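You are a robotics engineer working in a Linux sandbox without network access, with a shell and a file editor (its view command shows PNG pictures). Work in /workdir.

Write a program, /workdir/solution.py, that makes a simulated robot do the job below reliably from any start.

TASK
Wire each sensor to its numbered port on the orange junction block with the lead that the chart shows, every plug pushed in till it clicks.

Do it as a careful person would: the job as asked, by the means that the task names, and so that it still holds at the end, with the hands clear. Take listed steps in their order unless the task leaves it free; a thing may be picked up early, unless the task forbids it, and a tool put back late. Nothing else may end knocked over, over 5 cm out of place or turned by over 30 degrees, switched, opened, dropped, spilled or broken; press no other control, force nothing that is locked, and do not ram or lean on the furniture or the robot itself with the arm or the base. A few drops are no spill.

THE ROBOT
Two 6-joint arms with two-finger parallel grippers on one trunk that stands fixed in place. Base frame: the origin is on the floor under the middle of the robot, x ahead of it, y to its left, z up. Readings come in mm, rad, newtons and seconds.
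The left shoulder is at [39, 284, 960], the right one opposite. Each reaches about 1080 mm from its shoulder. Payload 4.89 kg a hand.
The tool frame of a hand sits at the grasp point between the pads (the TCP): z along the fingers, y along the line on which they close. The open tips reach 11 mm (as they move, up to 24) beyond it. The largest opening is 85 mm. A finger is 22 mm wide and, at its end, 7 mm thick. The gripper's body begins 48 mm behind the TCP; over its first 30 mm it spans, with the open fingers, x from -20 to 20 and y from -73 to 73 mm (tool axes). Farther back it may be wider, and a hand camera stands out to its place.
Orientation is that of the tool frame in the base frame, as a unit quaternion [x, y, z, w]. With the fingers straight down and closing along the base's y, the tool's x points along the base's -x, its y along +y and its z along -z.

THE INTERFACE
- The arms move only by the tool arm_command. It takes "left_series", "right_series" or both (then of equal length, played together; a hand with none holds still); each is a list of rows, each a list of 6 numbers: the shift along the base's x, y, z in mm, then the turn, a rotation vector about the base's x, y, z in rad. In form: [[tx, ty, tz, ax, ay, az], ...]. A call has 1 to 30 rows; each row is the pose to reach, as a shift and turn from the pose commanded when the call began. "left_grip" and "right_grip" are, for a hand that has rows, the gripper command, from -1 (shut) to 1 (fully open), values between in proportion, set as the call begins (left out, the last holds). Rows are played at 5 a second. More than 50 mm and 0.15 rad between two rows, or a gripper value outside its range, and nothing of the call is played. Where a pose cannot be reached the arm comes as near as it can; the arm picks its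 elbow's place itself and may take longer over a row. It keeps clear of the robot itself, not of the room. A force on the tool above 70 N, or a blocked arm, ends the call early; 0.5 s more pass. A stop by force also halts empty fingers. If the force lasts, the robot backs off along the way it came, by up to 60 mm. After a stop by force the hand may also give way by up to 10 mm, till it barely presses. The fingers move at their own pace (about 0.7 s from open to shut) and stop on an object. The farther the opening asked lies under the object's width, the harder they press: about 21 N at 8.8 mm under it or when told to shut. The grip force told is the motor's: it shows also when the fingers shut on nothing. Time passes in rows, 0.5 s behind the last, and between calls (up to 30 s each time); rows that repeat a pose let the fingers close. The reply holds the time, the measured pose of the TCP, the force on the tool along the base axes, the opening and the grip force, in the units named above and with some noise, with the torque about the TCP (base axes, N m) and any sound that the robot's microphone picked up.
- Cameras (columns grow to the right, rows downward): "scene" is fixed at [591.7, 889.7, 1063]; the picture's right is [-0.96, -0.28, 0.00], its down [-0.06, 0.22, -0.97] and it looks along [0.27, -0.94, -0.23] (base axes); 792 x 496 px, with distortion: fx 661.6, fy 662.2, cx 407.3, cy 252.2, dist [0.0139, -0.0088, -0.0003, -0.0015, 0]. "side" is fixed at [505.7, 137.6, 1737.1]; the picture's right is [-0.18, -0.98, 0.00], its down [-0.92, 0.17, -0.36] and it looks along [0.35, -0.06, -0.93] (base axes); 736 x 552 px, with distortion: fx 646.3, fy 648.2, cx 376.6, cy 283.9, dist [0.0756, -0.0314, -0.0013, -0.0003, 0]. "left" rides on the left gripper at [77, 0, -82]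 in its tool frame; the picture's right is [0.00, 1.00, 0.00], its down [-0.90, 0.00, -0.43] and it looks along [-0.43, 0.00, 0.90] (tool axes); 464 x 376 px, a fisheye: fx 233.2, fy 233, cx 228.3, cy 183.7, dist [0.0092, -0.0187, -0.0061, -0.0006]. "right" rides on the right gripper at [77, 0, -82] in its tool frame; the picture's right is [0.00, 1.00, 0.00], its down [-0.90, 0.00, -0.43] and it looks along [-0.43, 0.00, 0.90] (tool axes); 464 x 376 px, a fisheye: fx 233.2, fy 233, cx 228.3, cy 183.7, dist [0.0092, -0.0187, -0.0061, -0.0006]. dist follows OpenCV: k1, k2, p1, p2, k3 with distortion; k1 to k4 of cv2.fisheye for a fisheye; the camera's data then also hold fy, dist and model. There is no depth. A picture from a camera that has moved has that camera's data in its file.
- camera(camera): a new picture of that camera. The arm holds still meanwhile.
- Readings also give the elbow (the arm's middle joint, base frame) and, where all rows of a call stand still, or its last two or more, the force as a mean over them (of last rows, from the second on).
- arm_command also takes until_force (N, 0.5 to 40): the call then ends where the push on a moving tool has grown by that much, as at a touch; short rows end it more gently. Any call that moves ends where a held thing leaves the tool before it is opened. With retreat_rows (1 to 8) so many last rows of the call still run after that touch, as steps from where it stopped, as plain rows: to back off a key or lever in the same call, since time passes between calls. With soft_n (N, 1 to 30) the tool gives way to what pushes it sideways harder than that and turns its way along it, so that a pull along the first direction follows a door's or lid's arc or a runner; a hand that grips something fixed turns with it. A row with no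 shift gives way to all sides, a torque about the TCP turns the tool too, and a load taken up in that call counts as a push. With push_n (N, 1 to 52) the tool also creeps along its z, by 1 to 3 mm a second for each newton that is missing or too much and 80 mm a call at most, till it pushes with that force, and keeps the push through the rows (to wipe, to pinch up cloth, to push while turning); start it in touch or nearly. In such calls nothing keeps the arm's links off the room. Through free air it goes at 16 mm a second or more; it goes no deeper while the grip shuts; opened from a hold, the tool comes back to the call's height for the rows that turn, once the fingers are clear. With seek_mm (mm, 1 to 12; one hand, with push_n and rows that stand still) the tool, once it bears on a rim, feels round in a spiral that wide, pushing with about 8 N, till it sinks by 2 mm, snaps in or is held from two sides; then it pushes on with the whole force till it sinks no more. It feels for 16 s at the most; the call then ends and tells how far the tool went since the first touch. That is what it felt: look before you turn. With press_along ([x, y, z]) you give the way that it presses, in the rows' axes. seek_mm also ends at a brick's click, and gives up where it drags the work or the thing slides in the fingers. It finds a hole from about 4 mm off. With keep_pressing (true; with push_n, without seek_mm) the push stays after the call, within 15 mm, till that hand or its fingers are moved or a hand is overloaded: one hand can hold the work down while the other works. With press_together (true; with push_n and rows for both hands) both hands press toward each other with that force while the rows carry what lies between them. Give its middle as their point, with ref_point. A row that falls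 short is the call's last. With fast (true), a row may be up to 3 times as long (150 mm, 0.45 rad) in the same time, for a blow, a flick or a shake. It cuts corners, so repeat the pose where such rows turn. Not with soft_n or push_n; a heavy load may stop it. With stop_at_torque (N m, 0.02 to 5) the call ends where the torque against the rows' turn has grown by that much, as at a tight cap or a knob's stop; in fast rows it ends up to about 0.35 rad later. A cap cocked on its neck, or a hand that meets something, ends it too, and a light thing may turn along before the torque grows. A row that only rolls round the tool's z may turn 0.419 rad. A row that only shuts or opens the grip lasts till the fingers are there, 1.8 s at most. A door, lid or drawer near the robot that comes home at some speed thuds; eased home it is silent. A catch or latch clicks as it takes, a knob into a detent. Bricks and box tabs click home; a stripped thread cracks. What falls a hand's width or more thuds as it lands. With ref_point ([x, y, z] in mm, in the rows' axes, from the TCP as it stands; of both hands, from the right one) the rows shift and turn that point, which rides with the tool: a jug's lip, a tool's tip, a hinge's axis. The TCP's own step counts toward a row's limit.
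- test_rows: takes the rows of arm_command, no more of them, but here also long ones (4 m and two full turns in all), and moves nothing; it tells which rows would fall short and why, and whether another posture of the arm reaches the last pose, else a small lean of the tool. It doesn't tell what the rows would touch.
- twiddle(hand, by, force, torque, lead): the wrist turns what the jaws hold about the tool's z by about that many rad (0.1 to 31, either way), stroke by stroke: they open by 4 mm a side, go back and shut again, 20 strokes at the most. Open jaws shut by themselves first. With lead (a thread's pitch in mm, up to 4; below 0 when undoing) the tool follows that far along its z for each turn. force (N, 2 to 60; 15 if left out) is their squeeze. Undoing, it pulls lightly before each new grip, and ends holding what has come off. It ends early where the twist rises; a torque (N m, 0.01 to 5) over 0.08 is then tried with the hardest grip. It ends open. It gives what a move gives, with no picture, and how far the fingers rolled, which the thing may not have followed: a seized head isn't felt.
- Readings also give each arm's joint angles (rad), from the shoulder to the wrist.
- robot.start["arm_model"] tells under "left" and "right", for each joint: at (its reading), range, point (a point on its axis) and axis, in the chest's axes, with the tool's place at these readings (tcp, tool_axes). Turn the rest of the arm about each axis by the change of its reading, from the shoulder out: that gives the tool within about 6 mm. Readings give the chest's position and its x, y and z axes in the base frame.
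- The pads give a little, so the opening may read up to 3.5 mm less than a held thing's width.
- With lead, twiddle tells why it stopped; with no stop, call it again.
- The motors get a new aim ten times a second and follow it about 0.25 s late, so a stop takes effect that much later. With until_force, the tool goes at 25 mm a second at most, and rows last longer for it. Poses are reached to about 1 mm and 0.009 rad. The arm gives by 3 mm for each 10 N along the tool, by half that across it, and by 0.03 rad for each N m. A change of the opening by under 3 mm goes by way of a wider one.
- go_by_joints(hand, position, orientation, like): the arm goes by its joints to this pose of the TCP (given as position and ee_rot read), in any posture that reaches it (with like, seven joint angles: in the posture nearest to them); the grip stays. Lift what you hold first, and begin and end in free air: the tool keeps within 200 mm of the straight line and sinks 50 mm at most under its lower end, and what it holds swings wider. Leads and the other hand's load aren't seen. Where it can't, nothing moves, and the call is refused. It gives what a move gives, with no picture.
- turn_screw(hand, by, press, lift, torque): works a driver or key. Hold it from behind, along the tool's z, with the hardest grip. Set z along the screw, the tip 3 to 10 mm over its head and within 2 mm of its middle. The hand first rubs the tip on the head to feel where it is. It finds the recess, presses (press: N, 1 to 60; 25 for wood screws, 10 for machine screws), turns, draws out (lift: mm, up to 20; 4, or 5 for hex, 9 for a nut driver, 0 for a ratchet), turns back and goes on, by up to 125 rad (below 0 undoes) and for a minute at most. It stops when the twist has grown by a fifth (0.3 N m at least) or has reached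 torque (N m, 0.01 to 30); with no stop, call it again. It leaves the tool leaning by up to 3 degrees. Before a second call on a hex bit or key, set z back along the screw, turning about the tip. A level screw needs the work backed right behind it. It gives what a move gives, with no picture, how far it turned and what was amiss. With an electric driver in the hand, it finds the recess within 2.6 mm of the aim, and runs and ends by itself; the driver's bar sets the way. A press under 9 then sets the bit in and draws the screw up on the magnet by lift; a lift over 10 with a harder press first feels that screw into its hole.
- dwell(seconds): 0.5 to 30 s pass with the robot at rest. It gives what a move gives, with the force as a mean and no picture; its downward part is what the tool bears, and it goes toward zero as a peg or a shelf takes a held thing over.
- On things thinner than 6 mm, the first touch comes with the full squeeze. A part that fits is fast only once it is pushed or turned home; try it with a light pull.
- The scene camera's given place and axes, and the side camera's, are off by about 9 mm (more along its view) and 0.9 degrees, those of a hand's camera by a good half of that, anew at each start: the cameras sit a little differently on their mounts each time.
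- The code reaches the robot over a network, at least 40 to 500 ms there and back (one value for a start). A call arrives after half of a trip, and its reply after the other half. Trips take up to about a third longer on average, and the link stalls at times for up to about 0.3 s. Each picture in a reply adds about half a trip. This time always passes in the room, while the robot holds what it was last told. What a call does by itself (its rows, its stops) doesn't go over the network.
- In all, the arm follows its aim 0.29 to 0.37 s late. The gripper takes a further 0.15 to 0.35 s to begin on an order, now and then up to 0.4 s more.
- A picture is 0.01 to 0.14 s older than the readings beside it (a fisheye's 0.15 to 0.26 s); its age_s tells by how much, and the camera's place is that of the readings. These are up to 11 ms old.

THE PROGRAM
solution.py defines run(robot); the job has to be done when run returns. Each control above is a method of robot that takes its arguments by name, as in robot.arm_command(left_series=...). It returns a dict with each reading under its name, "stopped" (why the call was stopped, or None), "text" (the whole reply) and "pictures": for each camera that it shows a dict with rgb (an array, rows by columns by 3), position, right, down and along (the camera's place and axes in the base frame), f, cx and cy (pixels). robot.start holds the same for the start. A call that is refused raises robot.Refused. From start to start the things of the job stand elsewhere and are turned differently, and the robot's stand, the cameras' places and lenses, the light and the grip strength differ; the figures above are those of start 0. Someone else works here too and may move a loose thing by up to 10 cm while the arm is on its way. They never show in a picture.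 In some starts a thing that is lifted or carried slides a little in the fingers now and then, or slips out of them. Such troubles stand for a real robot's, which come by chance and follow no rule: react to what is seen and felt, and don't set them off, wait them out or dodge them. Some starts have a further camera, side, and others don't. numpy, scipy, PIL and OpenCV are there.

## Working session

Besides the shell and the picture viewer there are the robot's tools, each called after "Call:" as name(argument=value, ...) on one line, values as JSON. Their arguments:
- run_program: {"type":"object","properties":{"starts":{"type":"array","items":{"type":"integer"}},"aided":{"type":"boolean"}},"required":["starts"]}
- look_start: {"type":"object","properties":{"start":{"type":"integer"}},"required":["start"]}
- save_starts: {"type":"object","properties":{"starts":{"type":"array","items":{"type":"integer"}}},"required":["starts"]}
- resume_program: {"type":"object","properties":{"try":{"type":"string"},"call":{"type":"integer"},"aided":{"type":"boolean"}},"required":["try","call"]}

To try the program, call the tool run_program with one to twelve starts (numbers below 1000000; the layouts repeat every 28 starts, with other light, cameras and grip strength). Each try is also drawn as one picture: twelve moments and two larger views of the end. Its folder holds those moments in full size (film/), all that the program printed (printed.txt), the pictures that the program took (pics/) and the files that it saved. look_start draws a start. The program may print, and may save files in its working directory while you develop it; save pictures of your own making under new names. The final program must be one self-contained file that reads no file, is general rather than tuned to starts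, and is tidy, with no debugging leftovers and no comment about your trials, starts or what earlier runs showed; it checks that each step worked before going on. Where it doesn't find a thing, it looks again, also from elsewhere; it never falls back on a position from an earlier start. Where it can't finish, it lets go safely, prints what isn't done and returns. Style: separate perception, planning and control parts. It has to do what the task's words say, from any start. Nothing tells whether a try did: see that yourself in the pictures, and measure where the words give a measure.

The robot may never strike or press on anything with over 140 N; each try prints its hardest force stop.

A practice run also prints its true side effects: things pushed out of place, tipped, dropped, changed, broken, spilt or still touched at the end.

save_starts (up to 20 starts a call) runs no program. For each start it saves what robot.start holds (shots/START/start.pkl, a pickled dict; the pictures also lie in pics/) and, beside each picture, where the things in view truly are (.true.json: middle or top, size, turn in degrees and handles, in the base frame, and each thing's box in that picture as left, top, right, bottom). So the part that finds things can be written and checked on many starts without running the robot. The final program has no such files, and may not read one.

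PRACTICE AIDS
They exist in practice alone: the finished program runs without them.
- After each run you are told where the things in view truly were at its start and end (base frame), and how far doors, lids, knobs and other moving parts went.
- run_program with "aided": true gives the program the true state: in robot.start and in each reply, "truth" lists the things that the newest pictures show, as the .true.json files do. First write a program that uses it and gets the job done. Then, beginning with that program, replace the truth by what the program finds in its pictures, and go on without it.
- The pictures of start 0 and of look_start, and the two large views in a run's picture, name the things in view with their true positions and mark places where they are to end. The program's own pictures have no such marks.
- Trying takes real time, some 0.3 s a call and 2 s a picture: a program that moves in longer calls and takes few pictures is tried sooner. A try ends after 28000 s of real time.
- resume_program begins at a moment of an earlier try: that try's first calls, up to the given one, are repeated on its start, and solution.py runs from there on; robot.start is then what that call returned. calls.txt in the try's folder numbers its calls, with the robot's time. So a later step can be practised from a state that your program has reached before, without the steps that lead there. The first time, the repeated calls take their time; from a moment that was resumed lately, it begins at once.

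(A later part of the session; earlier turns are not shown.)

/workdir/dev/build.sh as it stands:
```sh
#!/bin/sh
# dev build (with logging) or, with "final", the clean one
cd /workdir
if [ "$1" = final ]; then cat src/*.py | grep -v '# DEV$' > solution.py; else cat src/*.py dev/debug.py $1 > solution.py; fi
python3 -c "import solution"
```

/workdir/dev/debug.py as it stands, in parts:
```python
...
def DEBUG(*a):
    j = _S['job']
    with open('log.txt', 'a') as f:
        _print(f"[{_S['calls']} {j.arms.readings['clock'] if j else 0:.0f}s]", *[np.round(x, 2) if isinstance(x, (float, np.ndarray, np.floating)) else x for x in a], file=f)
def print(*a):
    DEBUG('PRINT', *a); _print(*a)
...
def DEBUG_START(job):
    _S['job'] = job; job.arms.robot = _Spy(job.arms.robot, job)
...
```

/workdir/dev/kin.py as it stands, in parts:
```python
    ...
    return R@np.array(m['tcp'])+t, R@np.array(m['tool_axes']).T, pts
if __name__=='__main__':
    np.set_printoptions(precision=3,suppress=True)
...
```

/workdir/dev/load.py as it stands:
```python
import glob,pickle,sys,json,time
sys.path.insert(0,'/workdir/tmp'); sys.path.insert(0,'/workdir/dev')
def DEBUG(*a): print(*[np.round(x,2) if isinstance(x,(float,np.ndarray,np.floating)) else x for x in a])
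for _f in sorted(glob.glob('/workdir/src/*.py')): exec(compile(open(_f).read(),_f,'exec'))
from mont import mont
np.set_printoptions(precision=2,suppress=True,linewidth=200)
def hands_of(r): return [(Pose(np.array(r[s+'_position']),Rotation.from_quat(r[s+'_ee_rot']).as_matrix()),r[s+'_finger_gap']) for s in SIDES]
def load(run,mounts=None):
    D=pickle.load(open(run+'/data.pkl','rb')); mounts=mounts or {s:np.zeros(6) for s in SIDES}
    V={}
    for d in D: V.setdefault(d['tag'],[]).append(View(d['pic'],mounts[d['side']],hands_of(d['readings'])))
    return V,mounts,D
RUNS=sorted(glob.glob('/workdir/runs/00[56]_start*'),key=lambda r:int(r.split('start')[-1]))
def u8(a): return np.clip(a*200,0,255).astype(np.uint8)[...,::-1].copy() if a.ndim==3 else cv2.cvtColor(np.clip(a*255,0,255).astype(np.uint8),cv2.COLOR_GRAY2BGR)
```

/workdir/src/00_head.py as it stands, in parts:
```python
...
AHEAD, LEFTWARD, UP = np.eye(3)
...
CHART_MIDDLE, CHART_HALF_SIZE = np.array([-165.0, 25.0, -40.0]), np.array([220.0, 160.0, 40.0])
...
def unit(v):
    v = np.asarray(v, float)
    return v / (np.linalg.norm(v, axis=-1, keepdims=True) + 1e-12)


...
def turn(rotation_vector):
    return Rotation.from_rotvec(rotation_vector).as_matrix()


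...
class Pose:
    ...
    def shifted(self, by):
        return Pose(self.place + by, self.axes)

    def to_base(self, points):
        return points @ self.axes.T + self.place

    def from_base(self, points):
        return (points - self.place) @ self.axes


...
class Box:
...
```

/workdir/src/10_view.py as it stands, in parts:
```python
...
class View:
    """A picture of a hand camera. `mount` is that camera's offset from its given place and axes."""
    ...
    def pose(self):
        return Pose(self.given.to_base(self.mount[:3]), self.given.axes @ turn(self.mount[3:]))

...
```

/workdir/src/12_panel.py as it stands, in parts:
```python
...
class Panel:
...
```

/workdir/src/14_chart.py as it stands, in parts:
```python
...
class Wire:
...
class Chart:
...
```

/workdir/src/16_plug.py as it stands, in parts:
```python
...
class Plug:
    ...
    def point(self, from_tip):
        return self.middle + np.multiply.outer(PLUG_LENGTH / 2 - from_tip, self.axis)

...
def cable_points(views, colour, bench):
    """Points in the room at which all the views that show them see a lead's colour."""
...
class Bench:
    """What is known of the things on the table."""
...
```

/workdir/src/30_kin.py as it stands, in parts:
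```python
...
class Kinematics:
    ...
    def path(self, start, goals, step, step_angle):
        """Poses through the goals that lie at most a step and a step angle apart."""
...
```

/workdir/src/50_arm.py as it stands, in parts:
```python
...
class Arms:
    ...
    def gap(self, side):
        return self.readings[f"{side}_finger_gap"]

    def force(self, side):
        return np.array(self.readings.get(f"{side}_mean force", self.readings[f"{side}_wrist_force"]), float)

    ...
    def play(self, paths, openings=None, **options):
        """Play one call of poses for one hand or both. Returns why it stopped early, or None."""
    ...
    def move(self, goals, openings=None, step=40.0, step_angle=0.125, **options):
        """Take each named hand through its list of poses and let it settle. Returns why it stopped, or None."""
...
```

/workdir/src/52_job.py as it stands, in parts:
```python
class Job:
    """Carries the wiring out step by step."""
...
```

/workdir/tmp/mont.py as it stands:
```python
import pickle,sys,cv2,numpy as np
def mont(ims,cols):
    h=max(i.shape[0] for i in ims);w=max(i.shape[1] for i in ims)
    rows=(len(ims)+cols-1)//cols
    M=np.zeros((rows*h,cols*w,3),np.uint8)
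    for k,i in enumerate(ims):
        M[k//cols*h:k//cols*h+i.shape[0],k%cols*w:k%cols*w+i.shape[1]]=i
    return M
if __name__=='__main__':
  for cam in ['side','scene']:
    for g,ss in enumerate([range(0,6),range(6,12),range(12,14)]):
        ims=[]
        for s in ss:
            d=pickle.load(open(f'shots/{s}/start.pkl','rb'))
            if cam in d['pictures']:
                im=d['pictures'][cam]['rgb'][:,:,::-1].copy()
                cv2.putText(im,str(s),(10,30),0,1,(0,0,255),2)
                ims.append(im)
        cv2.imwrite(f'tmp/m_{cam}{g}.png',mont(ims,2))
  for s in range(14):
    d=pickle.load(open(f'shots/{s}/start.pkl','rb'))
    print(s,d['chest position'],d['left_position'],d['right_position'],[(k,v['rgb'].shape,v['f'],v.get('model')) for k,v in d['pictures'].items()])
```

View /workdir/runs/007_start0/film.png

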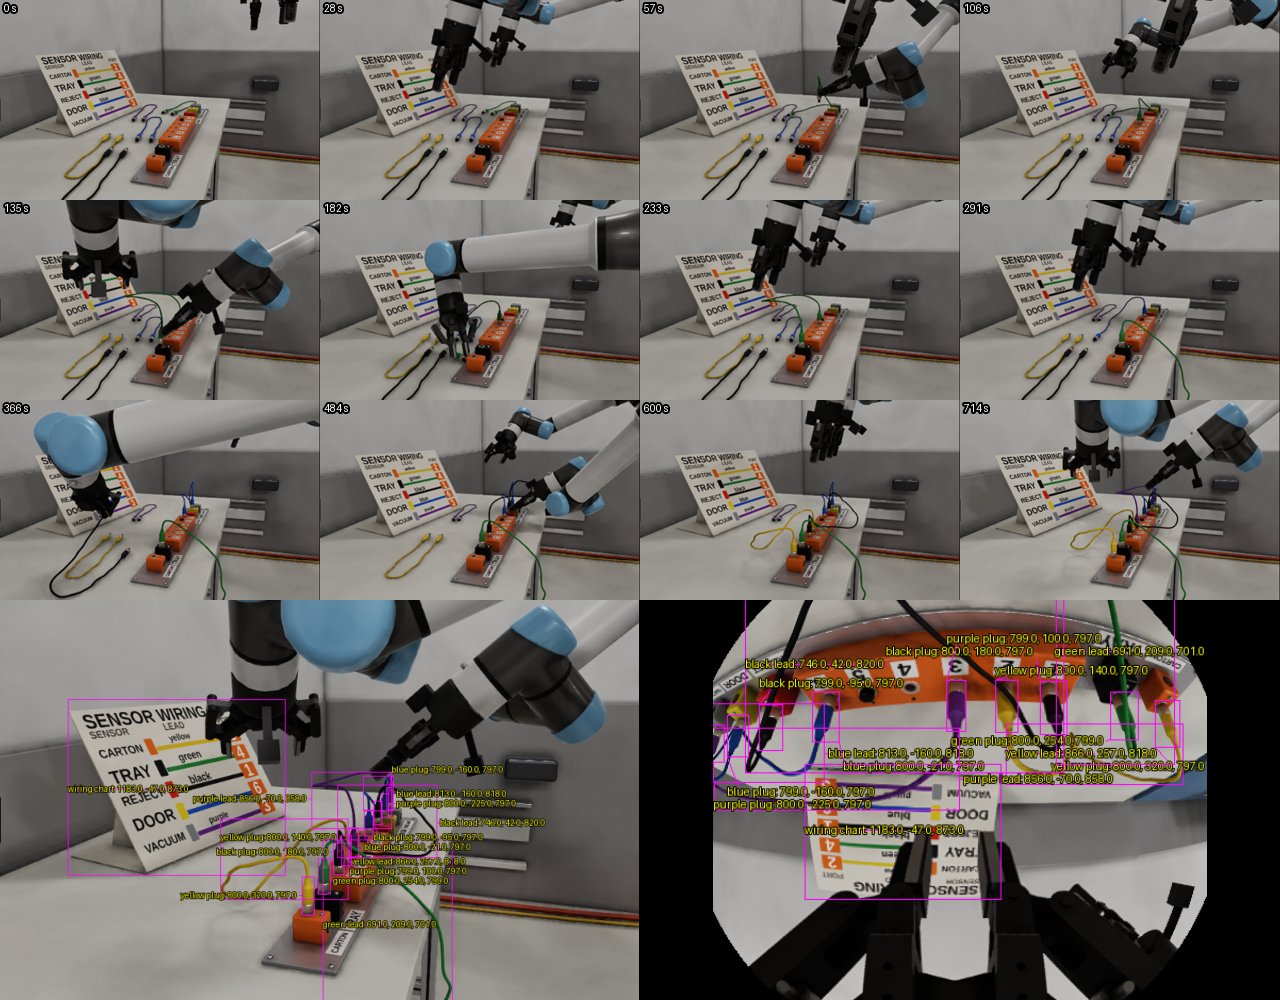

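```bash
cd /workdir && ls runs/007_start0/ runs/007_start0/film | head -150 | tr '\n' ' '; ls runs/007_start0/pics | grep png | tr '\n' ' '; sed -n 50,70p runs/007_start0/calls.txt | cut -c1-200; sed -n 108,130p runs/007_start0/calls.txt | cut -c1-200; cat tmp/show.py
```

```text
runs/007_start0/: calls.txt film film.png h037.pkl h063.pkl h090.pkl h116.pkl h142.pkl h168.pkl h209.pkl h235.pkl h261.pkl h288.pkl h314.pkl log.txt pics printed.txt s024.pkl s050.pkl s077.pkl s103.pkl s129.pkl s155.pkl s181.pkl s196.pkl s222.pkl s248.pkl s274.pkl s301.pkl solution.py v002.pkl v003.pkl v005.pkl v006.pkl v008.pkl v009.pkl v011.pkl v012.pkl v014.pkl v015.pkl v017.pkl v018.pkl v020.pkl v021.pkl v023.pkl v024.pkl v027.pkl v036.pkl v037.pkl v046.pkl v047.pkl v049.pkl v050.pkl v053.pkl v062.pkl v063.pkl v073.pkl v074.pkl v076.pkl v077.pkl v080.pkl v089.pkl v090.pkl v099.pkl v100.pkl v102.pkl v103.pkl v106.pkl v115.pkl v116.pkl v125.pkl v126.pkl v128.pkl v129.pkl v132.pkl v141.pkl v142.pkl v151.pkl v152.pkl v154.pkl v155.pkl v158.pkl v167.pkl v168.pkl v177.pkl v178.pkl v180.pkl v181.pkl v184.pkl v192.pkl v193.pkl v195.pkl v196.pkl v199.pkl v208.pkl v209.pkl v218.pkl v219.pkl v221.pkl v222.pkl v225.pkl v234.pkl v235.pkl v244.pkl v245.pkl v247.pkl v248.pkl v251.pkl v260.pkl v261.pkl v270.pkl v271.pkl v273.pkl v274.pkl v278.pkl v287.pkl v288.pkl v297.pkl v298.pkl v300.pkl v301.pkl v304.pkl v313.pkl v314.pkl  runs/007_start0/film: 00_0s.png 01_28s.png 02_57s.png 03_106s.png 04_135s.png 05_182s.png 06_233s.png 07_291s.png 08_366s.png 09_484s.png 10_600s.png 11_714s.png 000_left.png 000_right.png 000_scene.png 000_side.png 002_left.png 003_right.png 005_left.png 007_right.png 009_left.png 010_right.png 013_left.png 014_right.png 016_left.png 017_right.png 020_left.png 021_right.png 023_left.png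 024_right.png 027_left.png 028_right.png 032_right.png 044_right.png 045_left.png 057_left.png 058_right.png 061_left.png 062_right.png 066_right.png 078_right.png 079_left.png 092_left.png 093_right.png 095_left.png 096_right.png 100_left.png 111_left.png 112_right.png 123_left.png 124_right.png 126_left.png 128_right.png 131_right.png 142_right.png 143_left.png 153_left.png 154_right.png 157_left.png 158_right.png 161_right.png 171_right.png 172_left.png 182_left.png 183_right.png 186_left.png 187_right.png 190_left.png 200_left.png 201_right.png 211_left.png 212_right.png 214_left.png 215_right.png 219_left.png 227_left.png 228_right.png 231_left.png 232_right.png 235_left.png 245_left.png 246_right.png 256_left.png 257_right.png 259_left.png 260_right.png 263_left.png 273_left.png 274_right.png 284_left.png 285_right.png 287_left.png 288_right.png 291_left.png 301_left.png 302_right.png 312_left.png 313_right.png 315_left.png 316_right.png 320_right.png 330_right.png 331_left.png 340_left.png 341_right.png 343_left.png 344_right.png 348_right.png 357_right.png 358_left.png 50 96.9 s camera
51 106.0 s arm_command
52 107.5 s arm_command
53 107.6 s camera
54 112.6 s arm_command
55 114.4 s arm_command
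56 116.5 s arm_command
57 118.3 s arm_command
58 120.6 s arm_command
59 125.5 s arm_command
60 128.0 s arm_command
61 131.0 s arm_command
62 131.2 s camera
63 131.4 s camera
64 133.7 s arm_command
65 135.3 s arm_command
66 136.7 s arm_command
67 152.0 s arm_command
68 154.2 s arm_command
69 156.3 s arm_command
70 158.2 s arm_command
108 248.0 s arm_command
109 250.1 s arm_command
110 252.1 s arm_command
111 254.4 s arm_command
112 259.4 s arm_command
113 261.7 s arm_command
114 265.2 s arm_command
115 265.3 s camera
116 265.6 s camera
117 267.8 s arm_command
118 269.7 s arm_command
119 271.8 s arm_command
120 275.6 s arm_command
121 281.9 s arm_command
122 283.7 s arm_command
123 285.6 s arm_command
124 288.8 s arm_command
125 289.0 s camera
126 289.3 s camera
127 291.4 s arm_command
128 291.6 s camera
129 291.9 s camera
130 299.8 s arm_command
import sys,pickle,cv2,numpy as np
sys.path.insert(0,'/workdir/tmp')
from mont import mont
# usage: show.py out scale cols files...
out,scale,cols=sys.argv[1],float(sys.argv[2]),int(sys.argv[3])
ims=[]
for f in sys.argv[4:]:
    if f.endswith('.pkl'):
        d=pickle.load(open(f,'rb')); L=[v['rgb'][:,:,::-1] for v in d['pictures'].values()]
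    else: L=[cv2.imread(f)]
    for im in L:
        im=cv2.resize(im,None,fx=scale,fy=scale,interpolation=cv2.INTER_CUBIC if scale>=1 else cv2.INTER_AREA)
        cv2.putText(im,f.split('/')[-1][:-4],(5,18),0,0.6,(0,0,255),2); ims.append(im)
cv2.imwrite(out,mont(ims,cols))
```

```bash
cd /workdir && P=runs/007_start0/pics; python3 tmp/show.py tmp/a.png 1.0 3 $P/053_right.png $P/062_right.png $P/063_left.png $P/115_right.png $P/116_left.png $P/125_left.png $P/099_left.png $P/100_right.png $P/126_right.png
```

```text
[ WARN:0@0.009] global loadsave.cpp:275 findDecoder imread_('runs/007_start0/pics/053_right.png'): can't open/read file: check file path/integrity
Traceback (most recent call last):
  File "/workdir/tmp/show.py", line 12, in <module>
    im=cv2.resize(im,None,fx=scale,fy=scale,interpolation=cv2.INTER_CUBIC if scale>=1 else cv2.INTER_AREA)
cv2.error: OpenCV(4.12.0) /io/opencv/modules/imgproc/src/resize.cpp:4208: error: (-215:Assertion failed) !ssize.empty() in function 'resize'
```

View /workdir/tmp/a.png

```text
The path /workdir/tmp/a.png does not exist. Please provide a valid path.
```

```bash
cd /workdir && cat >> dev/load.py <<'EOF'

import os
def rdir(run):
    return run if os.path.isdir(run) else sorted(glob.glob(f'/workdir/runs/{run}*'))[0]
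def pic_path(run,n):
    run=rdir(run)
    vs=sorted(int(os.path.basename(f)[1:-4]) for f in glob.glob(run+'/v*.pkl'))
    ps=sorted((f for f in glob.glob(run+'/pics/*.png') if not os.path.basename(f).startswith('000') and ('left' in os.path.basename(f) or 'right' in os.path.basename(f))),key=lambda f:int(os.path.basename(f).split('_')[0]))
    return ps[len(ps)-len(vs)+vs.index(n)]
def raw(run,n):
    d=pickle.load(open(f'{rdir(run)}/v{n:03d}.pkl','rb')); d['pic']['rgb']=cv2.imread(pic_path(run,n))[...,::-1]; return d
def view_of(run,n,mounts):
    d=raw(run,n); v=View(d['pic'],mounts[d['side']],[(p,round(g)) for p,g in hands_of(d['readings'])]); v.d=d; return v
def bench_of(run,n):
    run=rdir(run)
    n=max(k for k in (int(os.path.basename(f)[1:-4]) for f in glob.glob(run+'/s[0-9]*.pkl')) if k<=n)
    S=pickle.load(open(f'{run}/s{n:03d}.pkl','rb')); b,ports,sens,caps=S['panel']
    B=Bench(Panel(Pose(*b),ports,[],sens,caps),Chart(Box(Pose(*S['board']),CHART_HALF_SIZE),[Wire(*w) for w in S['wires']]),[Plug(*p) for p in S['seated']],[Plug(*p) for p in S['loose']])
    return B,[view_of(run,k,S['mounts']) for k in S['pics']],S
def true_plugs(T):
    out = []
    for t in T or []:
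        if 'plug' in t['name']:
            col = t['name'].split()[0]; c = np.array(t['centre']); a = None
            for L in T:
                if L['name'] == col + ' lead':
                    cs = np.array(L['corners']); d = np.abs(np.linalg.norm(cs - c, axis=1) - 27.5)
                    if d.min() < 1.5: a = unit(c - cs[np.argmin(d)])
            out.append((col, c, a, t))
    return out
EOF
cat > dev/sp.py <<'EOF'
# usage: sp.py run scale cols callnumbers...   -> tmp/a.png
exec(open('/workdir/dev/load.py').read())
run,scale,cols=sys.argv[1],float(sys.argv[2]),int(sys.argv[3]); ims=[]
for a in sys.argv[4:]:
    f=sorted(glob.glob(rdir(run)+f'/film/{int(a[1:]):02d}_*'))[0] if a[0]=='f' else pic_path(run,int(a))
    im=cv2.imread(f); im=cv2.resize(im,None,fx=scale,fy=scale,interpolation=cv2.INTER_CUBIC if scale>=1 else cv2.INTER_AREA)
    cv2.putText(im,a,(5,18),0,0.6,(0,0,255),2); ims.append(im)
cv2.imwrite('/workdir/tmp/a.png',mont(ims,cols))
EOF
python3 dev/sp.py 007 1.0 3 53 62 63 99 100 103 115 116 125
```

```text
(no output)
```

View /workdir/tmp/a.png

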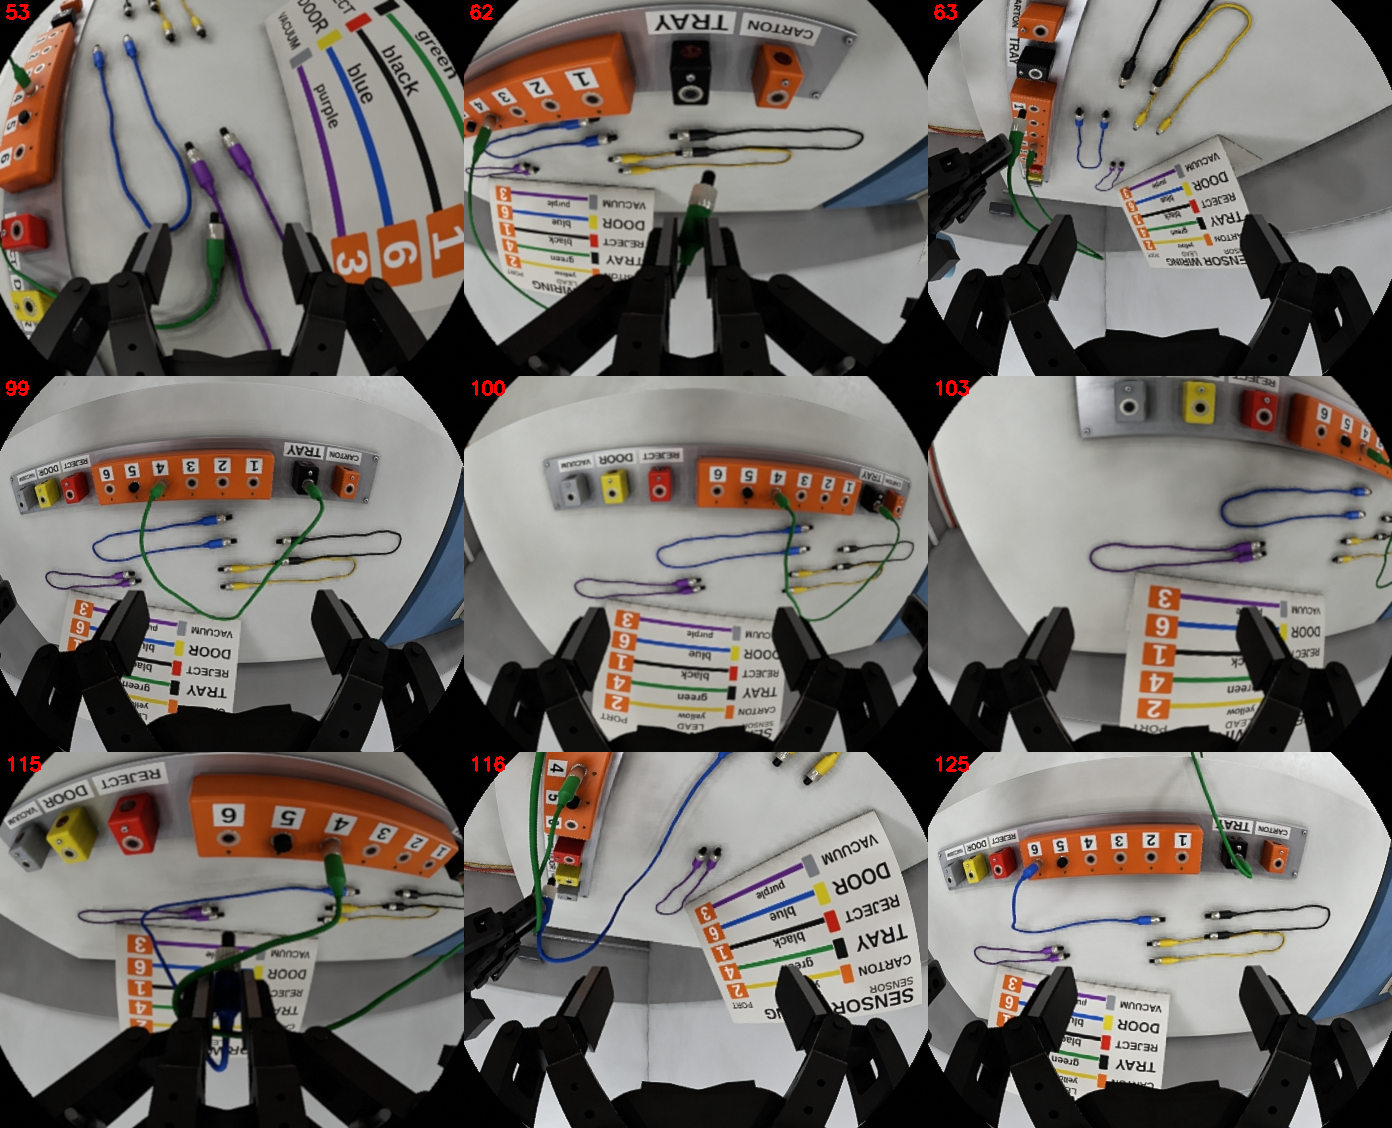

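```bash
cd /workdir && cat > tmp/t5.py <<'EOF'
exec(open('/workdir/dev/load.py').read())
for n in (46,99,151,218,270,314):
    T=raw('007',n)['truth']
    print(n)
    for t in T:
        if 'lead' in t['name'] and np.array(t['corners'])[:,2].max()>770: print('  ',t['name'],{k:v for k,v in t.items() if k not in('name','corners','box')} if n==46 else '',np.array(t['corners']).round().astype(int).tolist())
EOF
python3 tmp/t5.py; python3 dev/sp.py 007 1.0 3 152 219 270 297 298 314
```

```text
46
   green lead {'centre': [834.0, -94.0, 796.0], 'top_z': 859.0} [[916, -192, 755], [963, -161, 747], [797, 59, 826], [769, -100, 776]]
99
   green lead  [[798, 59, 826], [959, 116, 866], [959, 155, 871], [800, 255, 824]]
151
   green lead  [[646, 195, 698], [796, 249, 846], [799, 255, 826], [631, 204, 632]]
   blue lead  [[819, -244, 856], [826, -246, 831], [800, -20, 824], [800, -20, 824]]
218
   green lead  [[630, 203, 637], [796, 249, 846], [799, 255, 826], [631, 204, 632]]
   black lead  [[795, -95, 851], [798, -96, 824], [800, 180, 824], [800, 180, 824]]
   blue lead  [[819, -244, 856], [826, -246, 831], [800, -20, 824], [800, -20, 824]]
270
   yellow lead  [[799, 139, 824], [940, 272, 771], [852, 337, 847], [799, 320, 824]]
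   green lead  [[630, 203, 637], [796, 249, 846], [799, 255, 826], [631, 204, 632]]
   black lead  [[782, -86, 858], [798, -96, 824], [800, 180, 835], [800, 180, 829]]
   blue lead  [[819, -244, 856], [826, -246, 831], [800, -20, 824], [800, -20, 824]]
314
   yellow lead  [[799, 139, 824], [940, 272, 771], [852, 337, 847], [799, 320, 824]]
   green lead  [[630, 203, 637], [796, 249, 846], [799, 255, 826], [631, 204, 632]]
   black lead  [[782, -86, 858], [798, -96, 824], [800, 180, 835], [800, 180, 829]]
   blue lead  [[809, -242, 826], [830, -252, 798], [800, -21, 824], [800, -21, 824]]
   purple lead  [[799, -226, 824], [848, -199, 877], [801, 98, 909], [801, 98, 909]]
```

View /workdir/tmp/a.png

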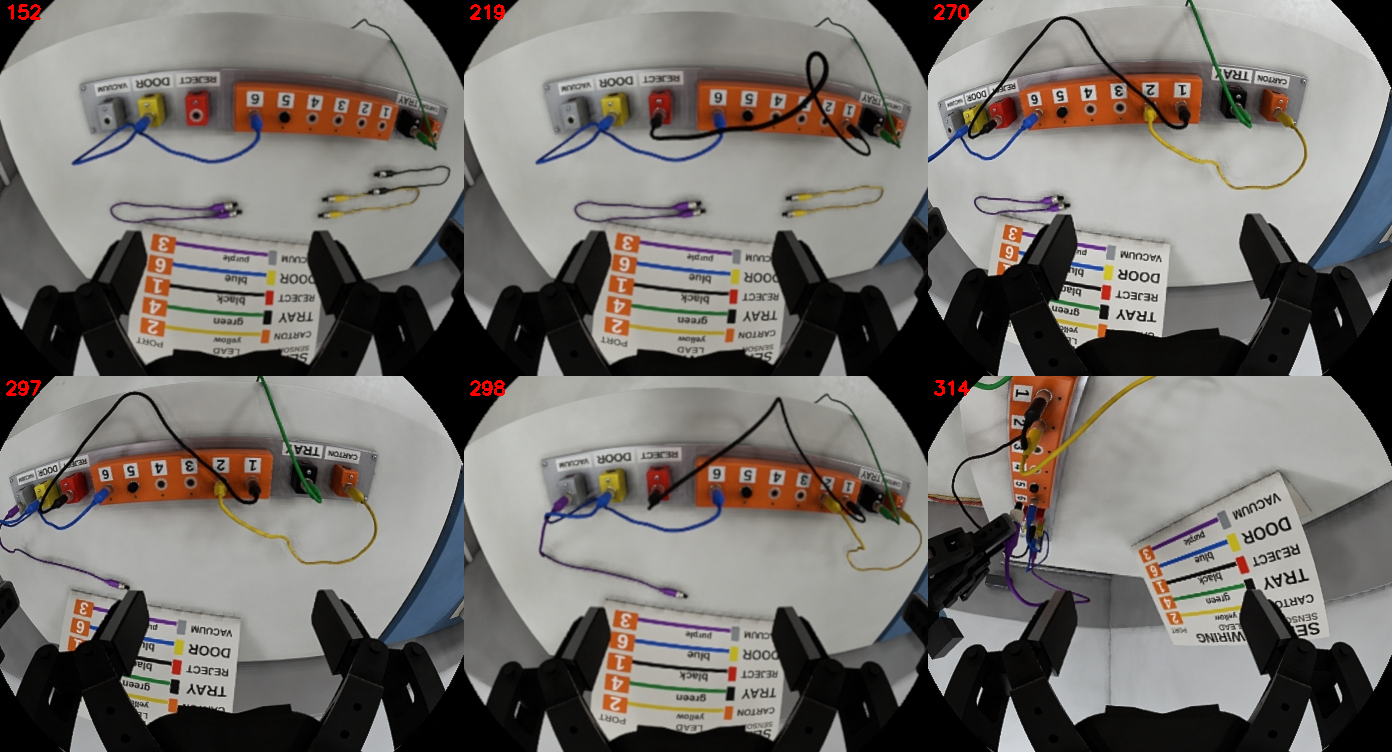

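```bash
cd /workdir && cat > dev/cloud.py <<'EOF'
# usage: cloud.py run:n ...  -> tmp/a.png: top and front views of the traced cables
exec(open('/workdir/dev/load.py').read())
COL=dict(black=(0,0,0),yellow=(0,190,220),green=(0,150,0),blue=(255,60,0),purple=(180,0,160))
def draw(B,title='',k=0.6):
    top=np.full((int(480*k),int(1100*k),3),255,np.uint8); fr=np.full((int(220*k),int(1100*k),3),235,np.uint8)
    def P(p):
        l=B.panel.block.from_base(p); return (int((l[0]+520)*k),int((330-l[1])*k)),(int((l[0]+520)*k),int((175-l[2])*k))
    for s in B.panel.sockets:
        a,b=P(s); cv2.circle(top,a,4,(0,120,255),1); cv2.circle(fr,b,3,(0,120,255),1)
    for c,cl in B.cables.items():
        for p in cl:
            a,b=P(p); cv2.circle(top,a,0,COL[c],-1); cv2.circle(fr,b,0,COL[c],-1)
    for p in B.loose+B.seated:
        (a,b),(c,d)=P(p.tip),P(p.point(55.0)); cv2.line(top,a,c,COL[p.colour],4); cv2.line(fr,b,d,COL[p.colour],4); cv2.circle(top,a,3,(128,128,128),-1)
    im=np.vstack([top,fr]); cv2.putText(im,title,(5,18),0,0.6,(0,0,255),2); return im
if __name__=='__main__':
    ims=[]
    for a in sys.argv[1:]:
        run,n=a.split(':'); B,V,S=bench_of(run,int(n)); t=time.time()
        B.cables={w.colour:cable_points(V,w.colour,B) for w in B.chart.wires}
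        print(a,{c:len(v) for c,v in B.cables.items()},round(time.time()-t,1)); ims.append(draw(B,a))
    cv2.imwrite('/workdir/tmp/a.png',mont(ims,2))
EOF
python3 dev/cloud.py 007:24 007:50 007:103 007:222 007:274 007:301
cat > tmp/t5.py <<'EOF'
exec(open('/workdir/dev/load.py').read())
from scipy.sparse.csgraph import dijkstra
B,V,S=bench_of('007',24)
for c in ('blue','green','yellow','purple','black'):
    cl=cable_points(V,c,B); ends=[p.point(55.0) for p in B.loose if p.colour==c]
    pts=np.vstack([ends,[p.point(64.0) for p in B.loose if p.colour==c],cl])[:,:2]; t=cKDTree(pts); G=t.sparse_distance_matrix(t,12)
    print(c,dijkstra(G.tocsr(),indices=0)[1])
EOF
python3 tmp/t5.py
```

```text
007:24 {'purple': 433, 'blue': 2423, 'black': 1205, 'green': 438, 'yellow': 739} 1.1
007:50 {'purple': 379, 'blue': 2457, 'black': 1322, 'green': 837, 'yellow': 744} 1.0
007:103 {'purple': 421, 'blue': 2416, 'black': 1176, 'green': 485, 'yellow': 765} 1.0
007:222 {'purple': 458, 'blue': 2988, 'black': 1209, 'green': 91, 'yellow': 664} 1.0
007:274 {'purple': 466, 'blue': 4051, 'black': 1262, 'green': 100, 'yellow': 1101} 1.0
007:301 {'purple': 589, 'blue': 2922, 'black': 1181, 'green': 125, 'yellow': 1040} 1.0
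blue 458.8635701466165
green inf
yellow inf
purple inf
black inf
```

View /workdir/tmp/a.png

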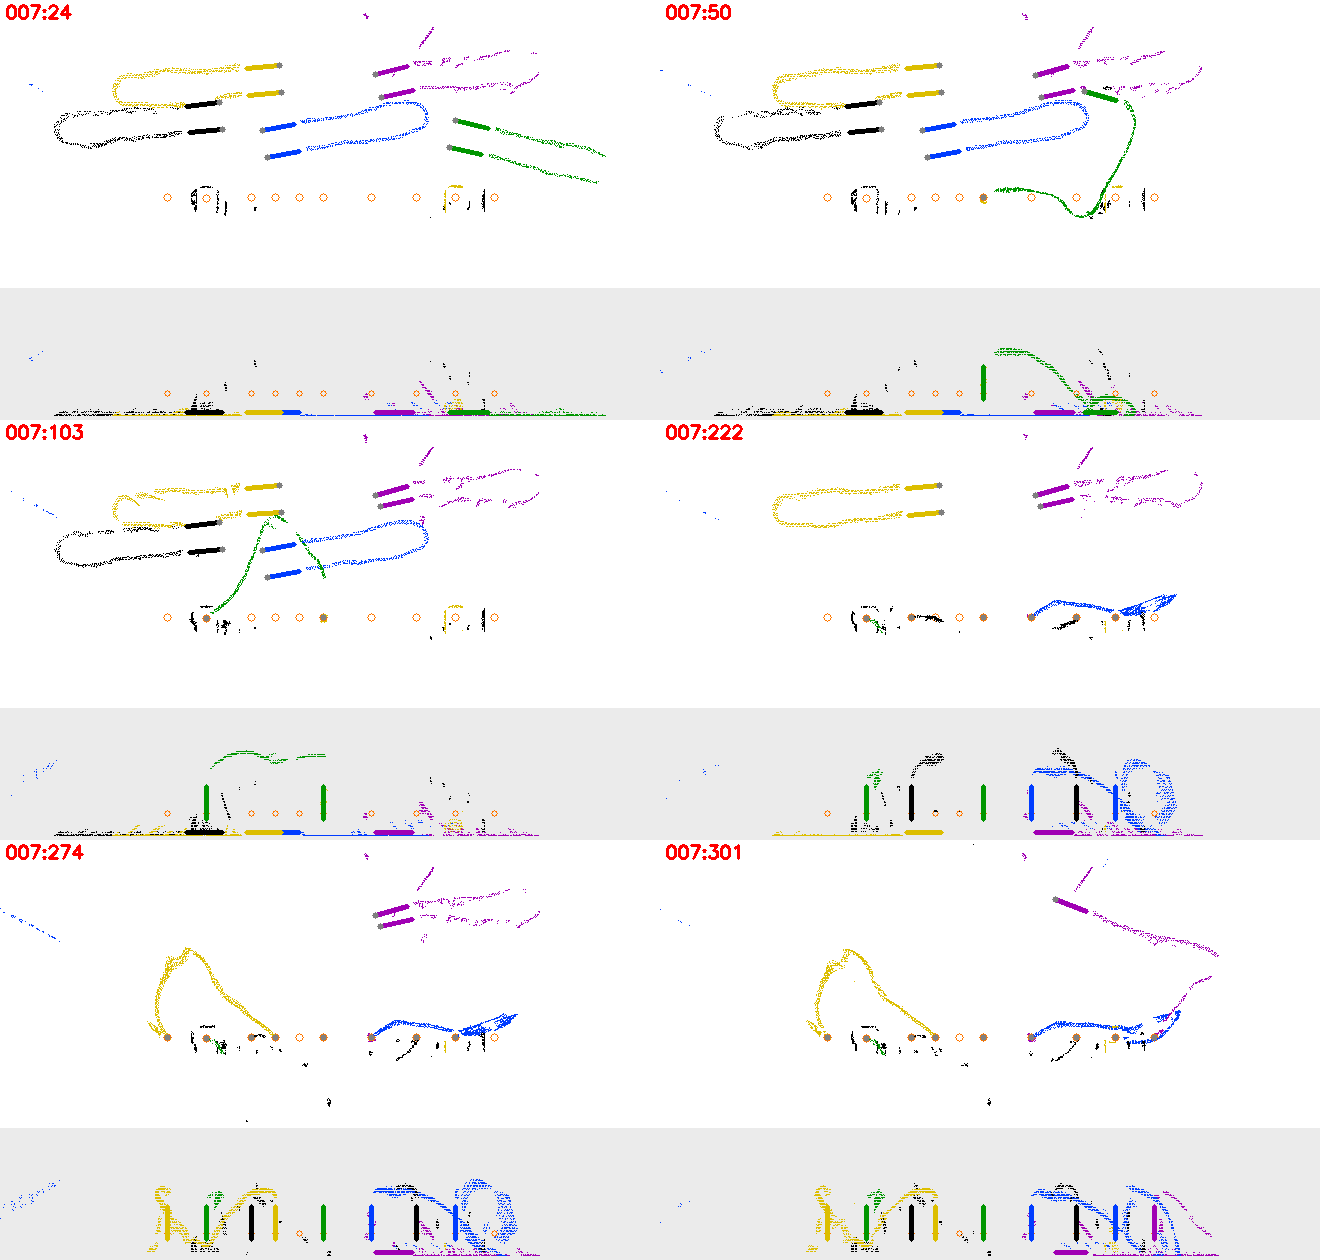

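```bash
cd /workdir && cat > dev/e5.py <<'EOF'


def run(robot):
    job = Job(robot); DEBUG_START(job); a = job.arms; side = 'left'
    a.play({side: [a.pose(side)] * 3})
    P0 = a.pose(side); DEBUG('start', P0.place, a.force(side), [k for k in a.readings if 'left' in k])
    def raw(d, rot=(0, 0, 0), n=3, **kw):
        a.readings = a.robot.arm_command(left_series=[[*map(float, d), *map(float, rot)]] * n, **kw)
        return a.readings.get('heard')
    for i in range(16):
        h = raw((0, 0, 1.0)); DEBUG('pull', a.pose(side).place - P0.place, a.force(side))
        if h: break
    for i in range(22):
        h = raw((0, 0, -1.0)); DEBUG('push', a.pose(side).place - P0.place, a.force(side))
        if h: break
    def out():
        a.move({side: [a.pose(side).shifted(18 * UP)]}, step=3)
    tip = P0.to_base(np.array([-4.0, 0, 23]) + 27.5 * unit([1, 0, 1]))
    for off, rot in (((1.5, 0), 0), ((0, 1.5), 0), ((0, -2.5), 0), ((-2.5, 0), 0), ((0, 0), 0.1), ((0, 0), -0.17)):
        out(); R = turn([rot, 0, 0]); P = Pose(tip + R @ (P0.place - tip) + [*off, 0], R @ P0.axes)
        for _ in range(2): a.move({side: [P.shifted(15 * UP)]}, step=3)
        e = a.pose(side).place - P.place
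        a.move({side: [P.shifted(3 * UP)]}, step=2, until_force=4); e2 = a.pose(side).place - P.place
        raw((0, 0, 0), n=12, push_n=14, press_along=[0, 0, -1])
        DEBUG(off, rot, e, e2, a.pose(side).place - P.place, a.force(side), a.readings.get('heard'), a.readings['stopped'], a.gap(side))
EOF
sh dev/build.sh dev/e5.py
```

```text
(no output)
```

Call:
resume_program(try="007_start0", call=172, aided=true)

```text
start 0: the program ran to its end; ended at 491 s after 59 calls; force stops 0; side effects: wiring black lead b is still touched; wiring green lead is still touched; picture: runs/008_start0/film.png
truly, at the start (base frame, mm): yellow lead middle [986.0, 301.0, 743.0]; yellow plug middle [974.0, 156.0, 747.0], turned -178.0 degrees; yellow plug middle [1019.0, 160.0, 747.0], turned -177.0 degrees; green lead middle [868.0, -322.0, 743.0]; green plug middle [879.0, -177.0, 747.0], turned 165.0 degrees; green plug middle [923.0, -187.0, 747.0], turned 165.0 degrees; black lead middle [922.0, 400.0, 743.0]; black plug middle [913.0, 256.0, 747.0], turned -177.0 degrees; black plug middle [957.0, 260.0, 747.0], turned -176.0 degrees; blue lead middle [921.0, -10.0, 743.0]; blue plug middle [873.0, 127.0, 747.0], turned -172.0 degrees; blue plug middle [918.0, 135.0, 747.0], turned -172.0 degrees; purple lead middle [1012.0, -200.0, 743.0]; purple plug middle [974.0, -64.0, 747.0], turned -172.0 degrees; purple plug middle [1012.0, -54.0, 747.0], turned -168.0 degrees
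truly, at the end (base frame, mm): yellow lead middle [985.0, 301.0, 743.0]; yellow plug middle [975.0, 156.0, 747.0], turned -176.0 degrees; yellow plug middle [1019.0, 160.0, 747.0], turned -177.0 degrees; green lead middle [691.0, 209.0, 700.0]; green plug middle [673.0, 205.0, 473.0], turned -82.0 degrees; green plug middle [800.0, 254.0, 799.0], turned -49.0 degrees; black lead middle [795.0, 294.0, 821.0]; black plug middle [861.0, 181.0, 747.0], turned -152.0 degrees; black plug middle [800.0, 184.0, 801.0], turned -166.0 degrees; blue lead middle [812.0, -158.0, 835.0]; blue plug middle [800.0, -20.0, 797.0], turned -1.0 degrees; blue plug middle [799.0, -160.0, 797.0], turned -44.0 degrees; purple lead middle [1017.0, -199.0, 743.0]; purple plug middle [992.0, -62.0, 747.0], turned -169.0 degrees; purple plug middle [1012.0, -54.0, 747.0], turned -169.0 degrees; wiring chart middle [1183.0, -47.0, 873.0], turned -102.0 degrees
```

```bash
cd /workdir && cat $(ls -d runs/* | tail -1)/log.txt
```

```text
[1 388s] start [782.  175.  811.8] [-1.    0.62  8.81] ['left_position', 'left_ee_rot', 'left_wrist_force', 'left_mean force', 'left_torque', 'left_finger_gap', 'left_gripper_force', 'left_joint angles', 'left_elbow', "left joints allow a turn about the tool's z of"]
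[2 389s] pull [0.1 0.  0. ] [-0.92  0.16  8.58]
[3 391s] pull [0.1 0.  0. ] [-0.78  0.2   7.68]
[4 392s] pull [0.1 0.  0. ] [-0.5   0.15  5.51]
[5 394s] pull [0.2 0.  0. ] [-0.34  0.09  4.2 ]
[6 395s] pull [0.3 0.  0.1] [0.13 0.29 2.28]
[7 396s] pull [0.3 0.  0.1] [0.39 0.06 0.68]
[8 398s] pull [0.4 0.1 0.2] [-0.24 -0.01 -2.43]
[9 400s] pull [0.8 0.  0.1] [-0.98 -0.05 -6.3 ]
[10 401s] pull [0.7 0.  0.9] [-1.74 -0.81 -9.37]
[11 402s] pull [0.6 0.3 2. ] [-1.97 -2.17 -9.13]
[12 404s] pull [0.8 0.3 3.1] [-2.29 -1.04 -9.22]
[13 405s] pull [0.8 0.  3.8] [-2.52 -1.02 -9.01]
[14 405s] heard pop
[14 407s] pull [0.9 0.2 9.4] [-3.55 -0.46 -0.95]
[15 408s] push [1.  0.2 9.4] [-3.08  0.09 -0.83]
[16 410s] push [1.1 0.1 9.4] [-3.73  0.16  1.52]
[17 411s] push [1.  0.3 9.1] [-3.55 -1.49  2.18]
[18 413s] push [1.  0.3 8.5] [-3.42 -1.69  2.99]
[19 414s] push [1.1 0.  7.6] [-4.14 -0.25  3.59]
[20 416s] push [0.8 0.2 7.2] [-1.21 -0.76  4.21]
[21 417s] push [1.4 0.  5.9] [-3.86 -0.09  4.97]
[22 418s] push [1.3 0.  5.4] [-2.28  0.55  6.53]
[23 420s] push [ 1.1 -0.1  5.1] [-1.82  0.97  7.1 ]
[24 422s] push [ 1.1 -0.2  4.6] [-1.89  1.2   8.67]
[25 423s] push [ 1.3 -0.1  4.5] [-4.11  0.77  9.08]
[26 425s] push [1.1 0.  4.1] [-1.76  0.07 10.36]
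[27 426s] push [ 1.2 -0.1  3.4] [-2.42  1.25 11.9 ]
[28 428s] push [0.9 0.2 1.5] [-0.91 -0.77  9.37]
[29 428s] heard snap
[29 429s] push [ 1.1 -0.2  0.3] [-2.16  0.89  8.98]
[30 429s] heard pop
[34 436s] heard snap
[34 439s] (1.5, 0) 0 [ 0.1 -0.2 15.1] [-0.2  0.6  6.6] [-0.7  0.1 -0.4] [-3.3   0.93 10.52] snap None 14.4
[35 439s] heard pop
[39 446s] heard snap
[39 449s] (0, 1.5) 0 [ 0.  -0.2 15.2] [ 0.6 -0.6  9.3] [ 0.  -1.  -0.5] [ 0.84 -1.94  9.45] snap None 14.4
[40 449s] heard pop
[44 460s] (0, -2.5) 0 [ 0.7  0.5 15.5] [ 0.1 -0.5 10.4] [ 0.2 -0.8 10.1] [-0.95  0.62 12.62] None None 14.4
[49 467s] heard snap
[49 470s] (-2.5, 0) 0 [-0.1 -0.1 15. ] [0.9 0.2 9.5] [ 0.8 -0.1 -0.3] [ 2.11 -0.95  9.42] snap None 14.4
[50 470s] heard pop
[54 480s] (0, 0) 0.1 [ 0.    0.41 14.82] [-0.4  -0.29  9.82] [-0.1  -0.29  3.72] [-3.16  2.69 10.51] None None 14.4
[59 491s] (0, 0) -0.17 [ 0.   -0.41 14.51] [ 0.2  -0.01  7.11] [-0.1  -0.21  4.41] [-1.75  0.97 11.75] None None 14.4
```

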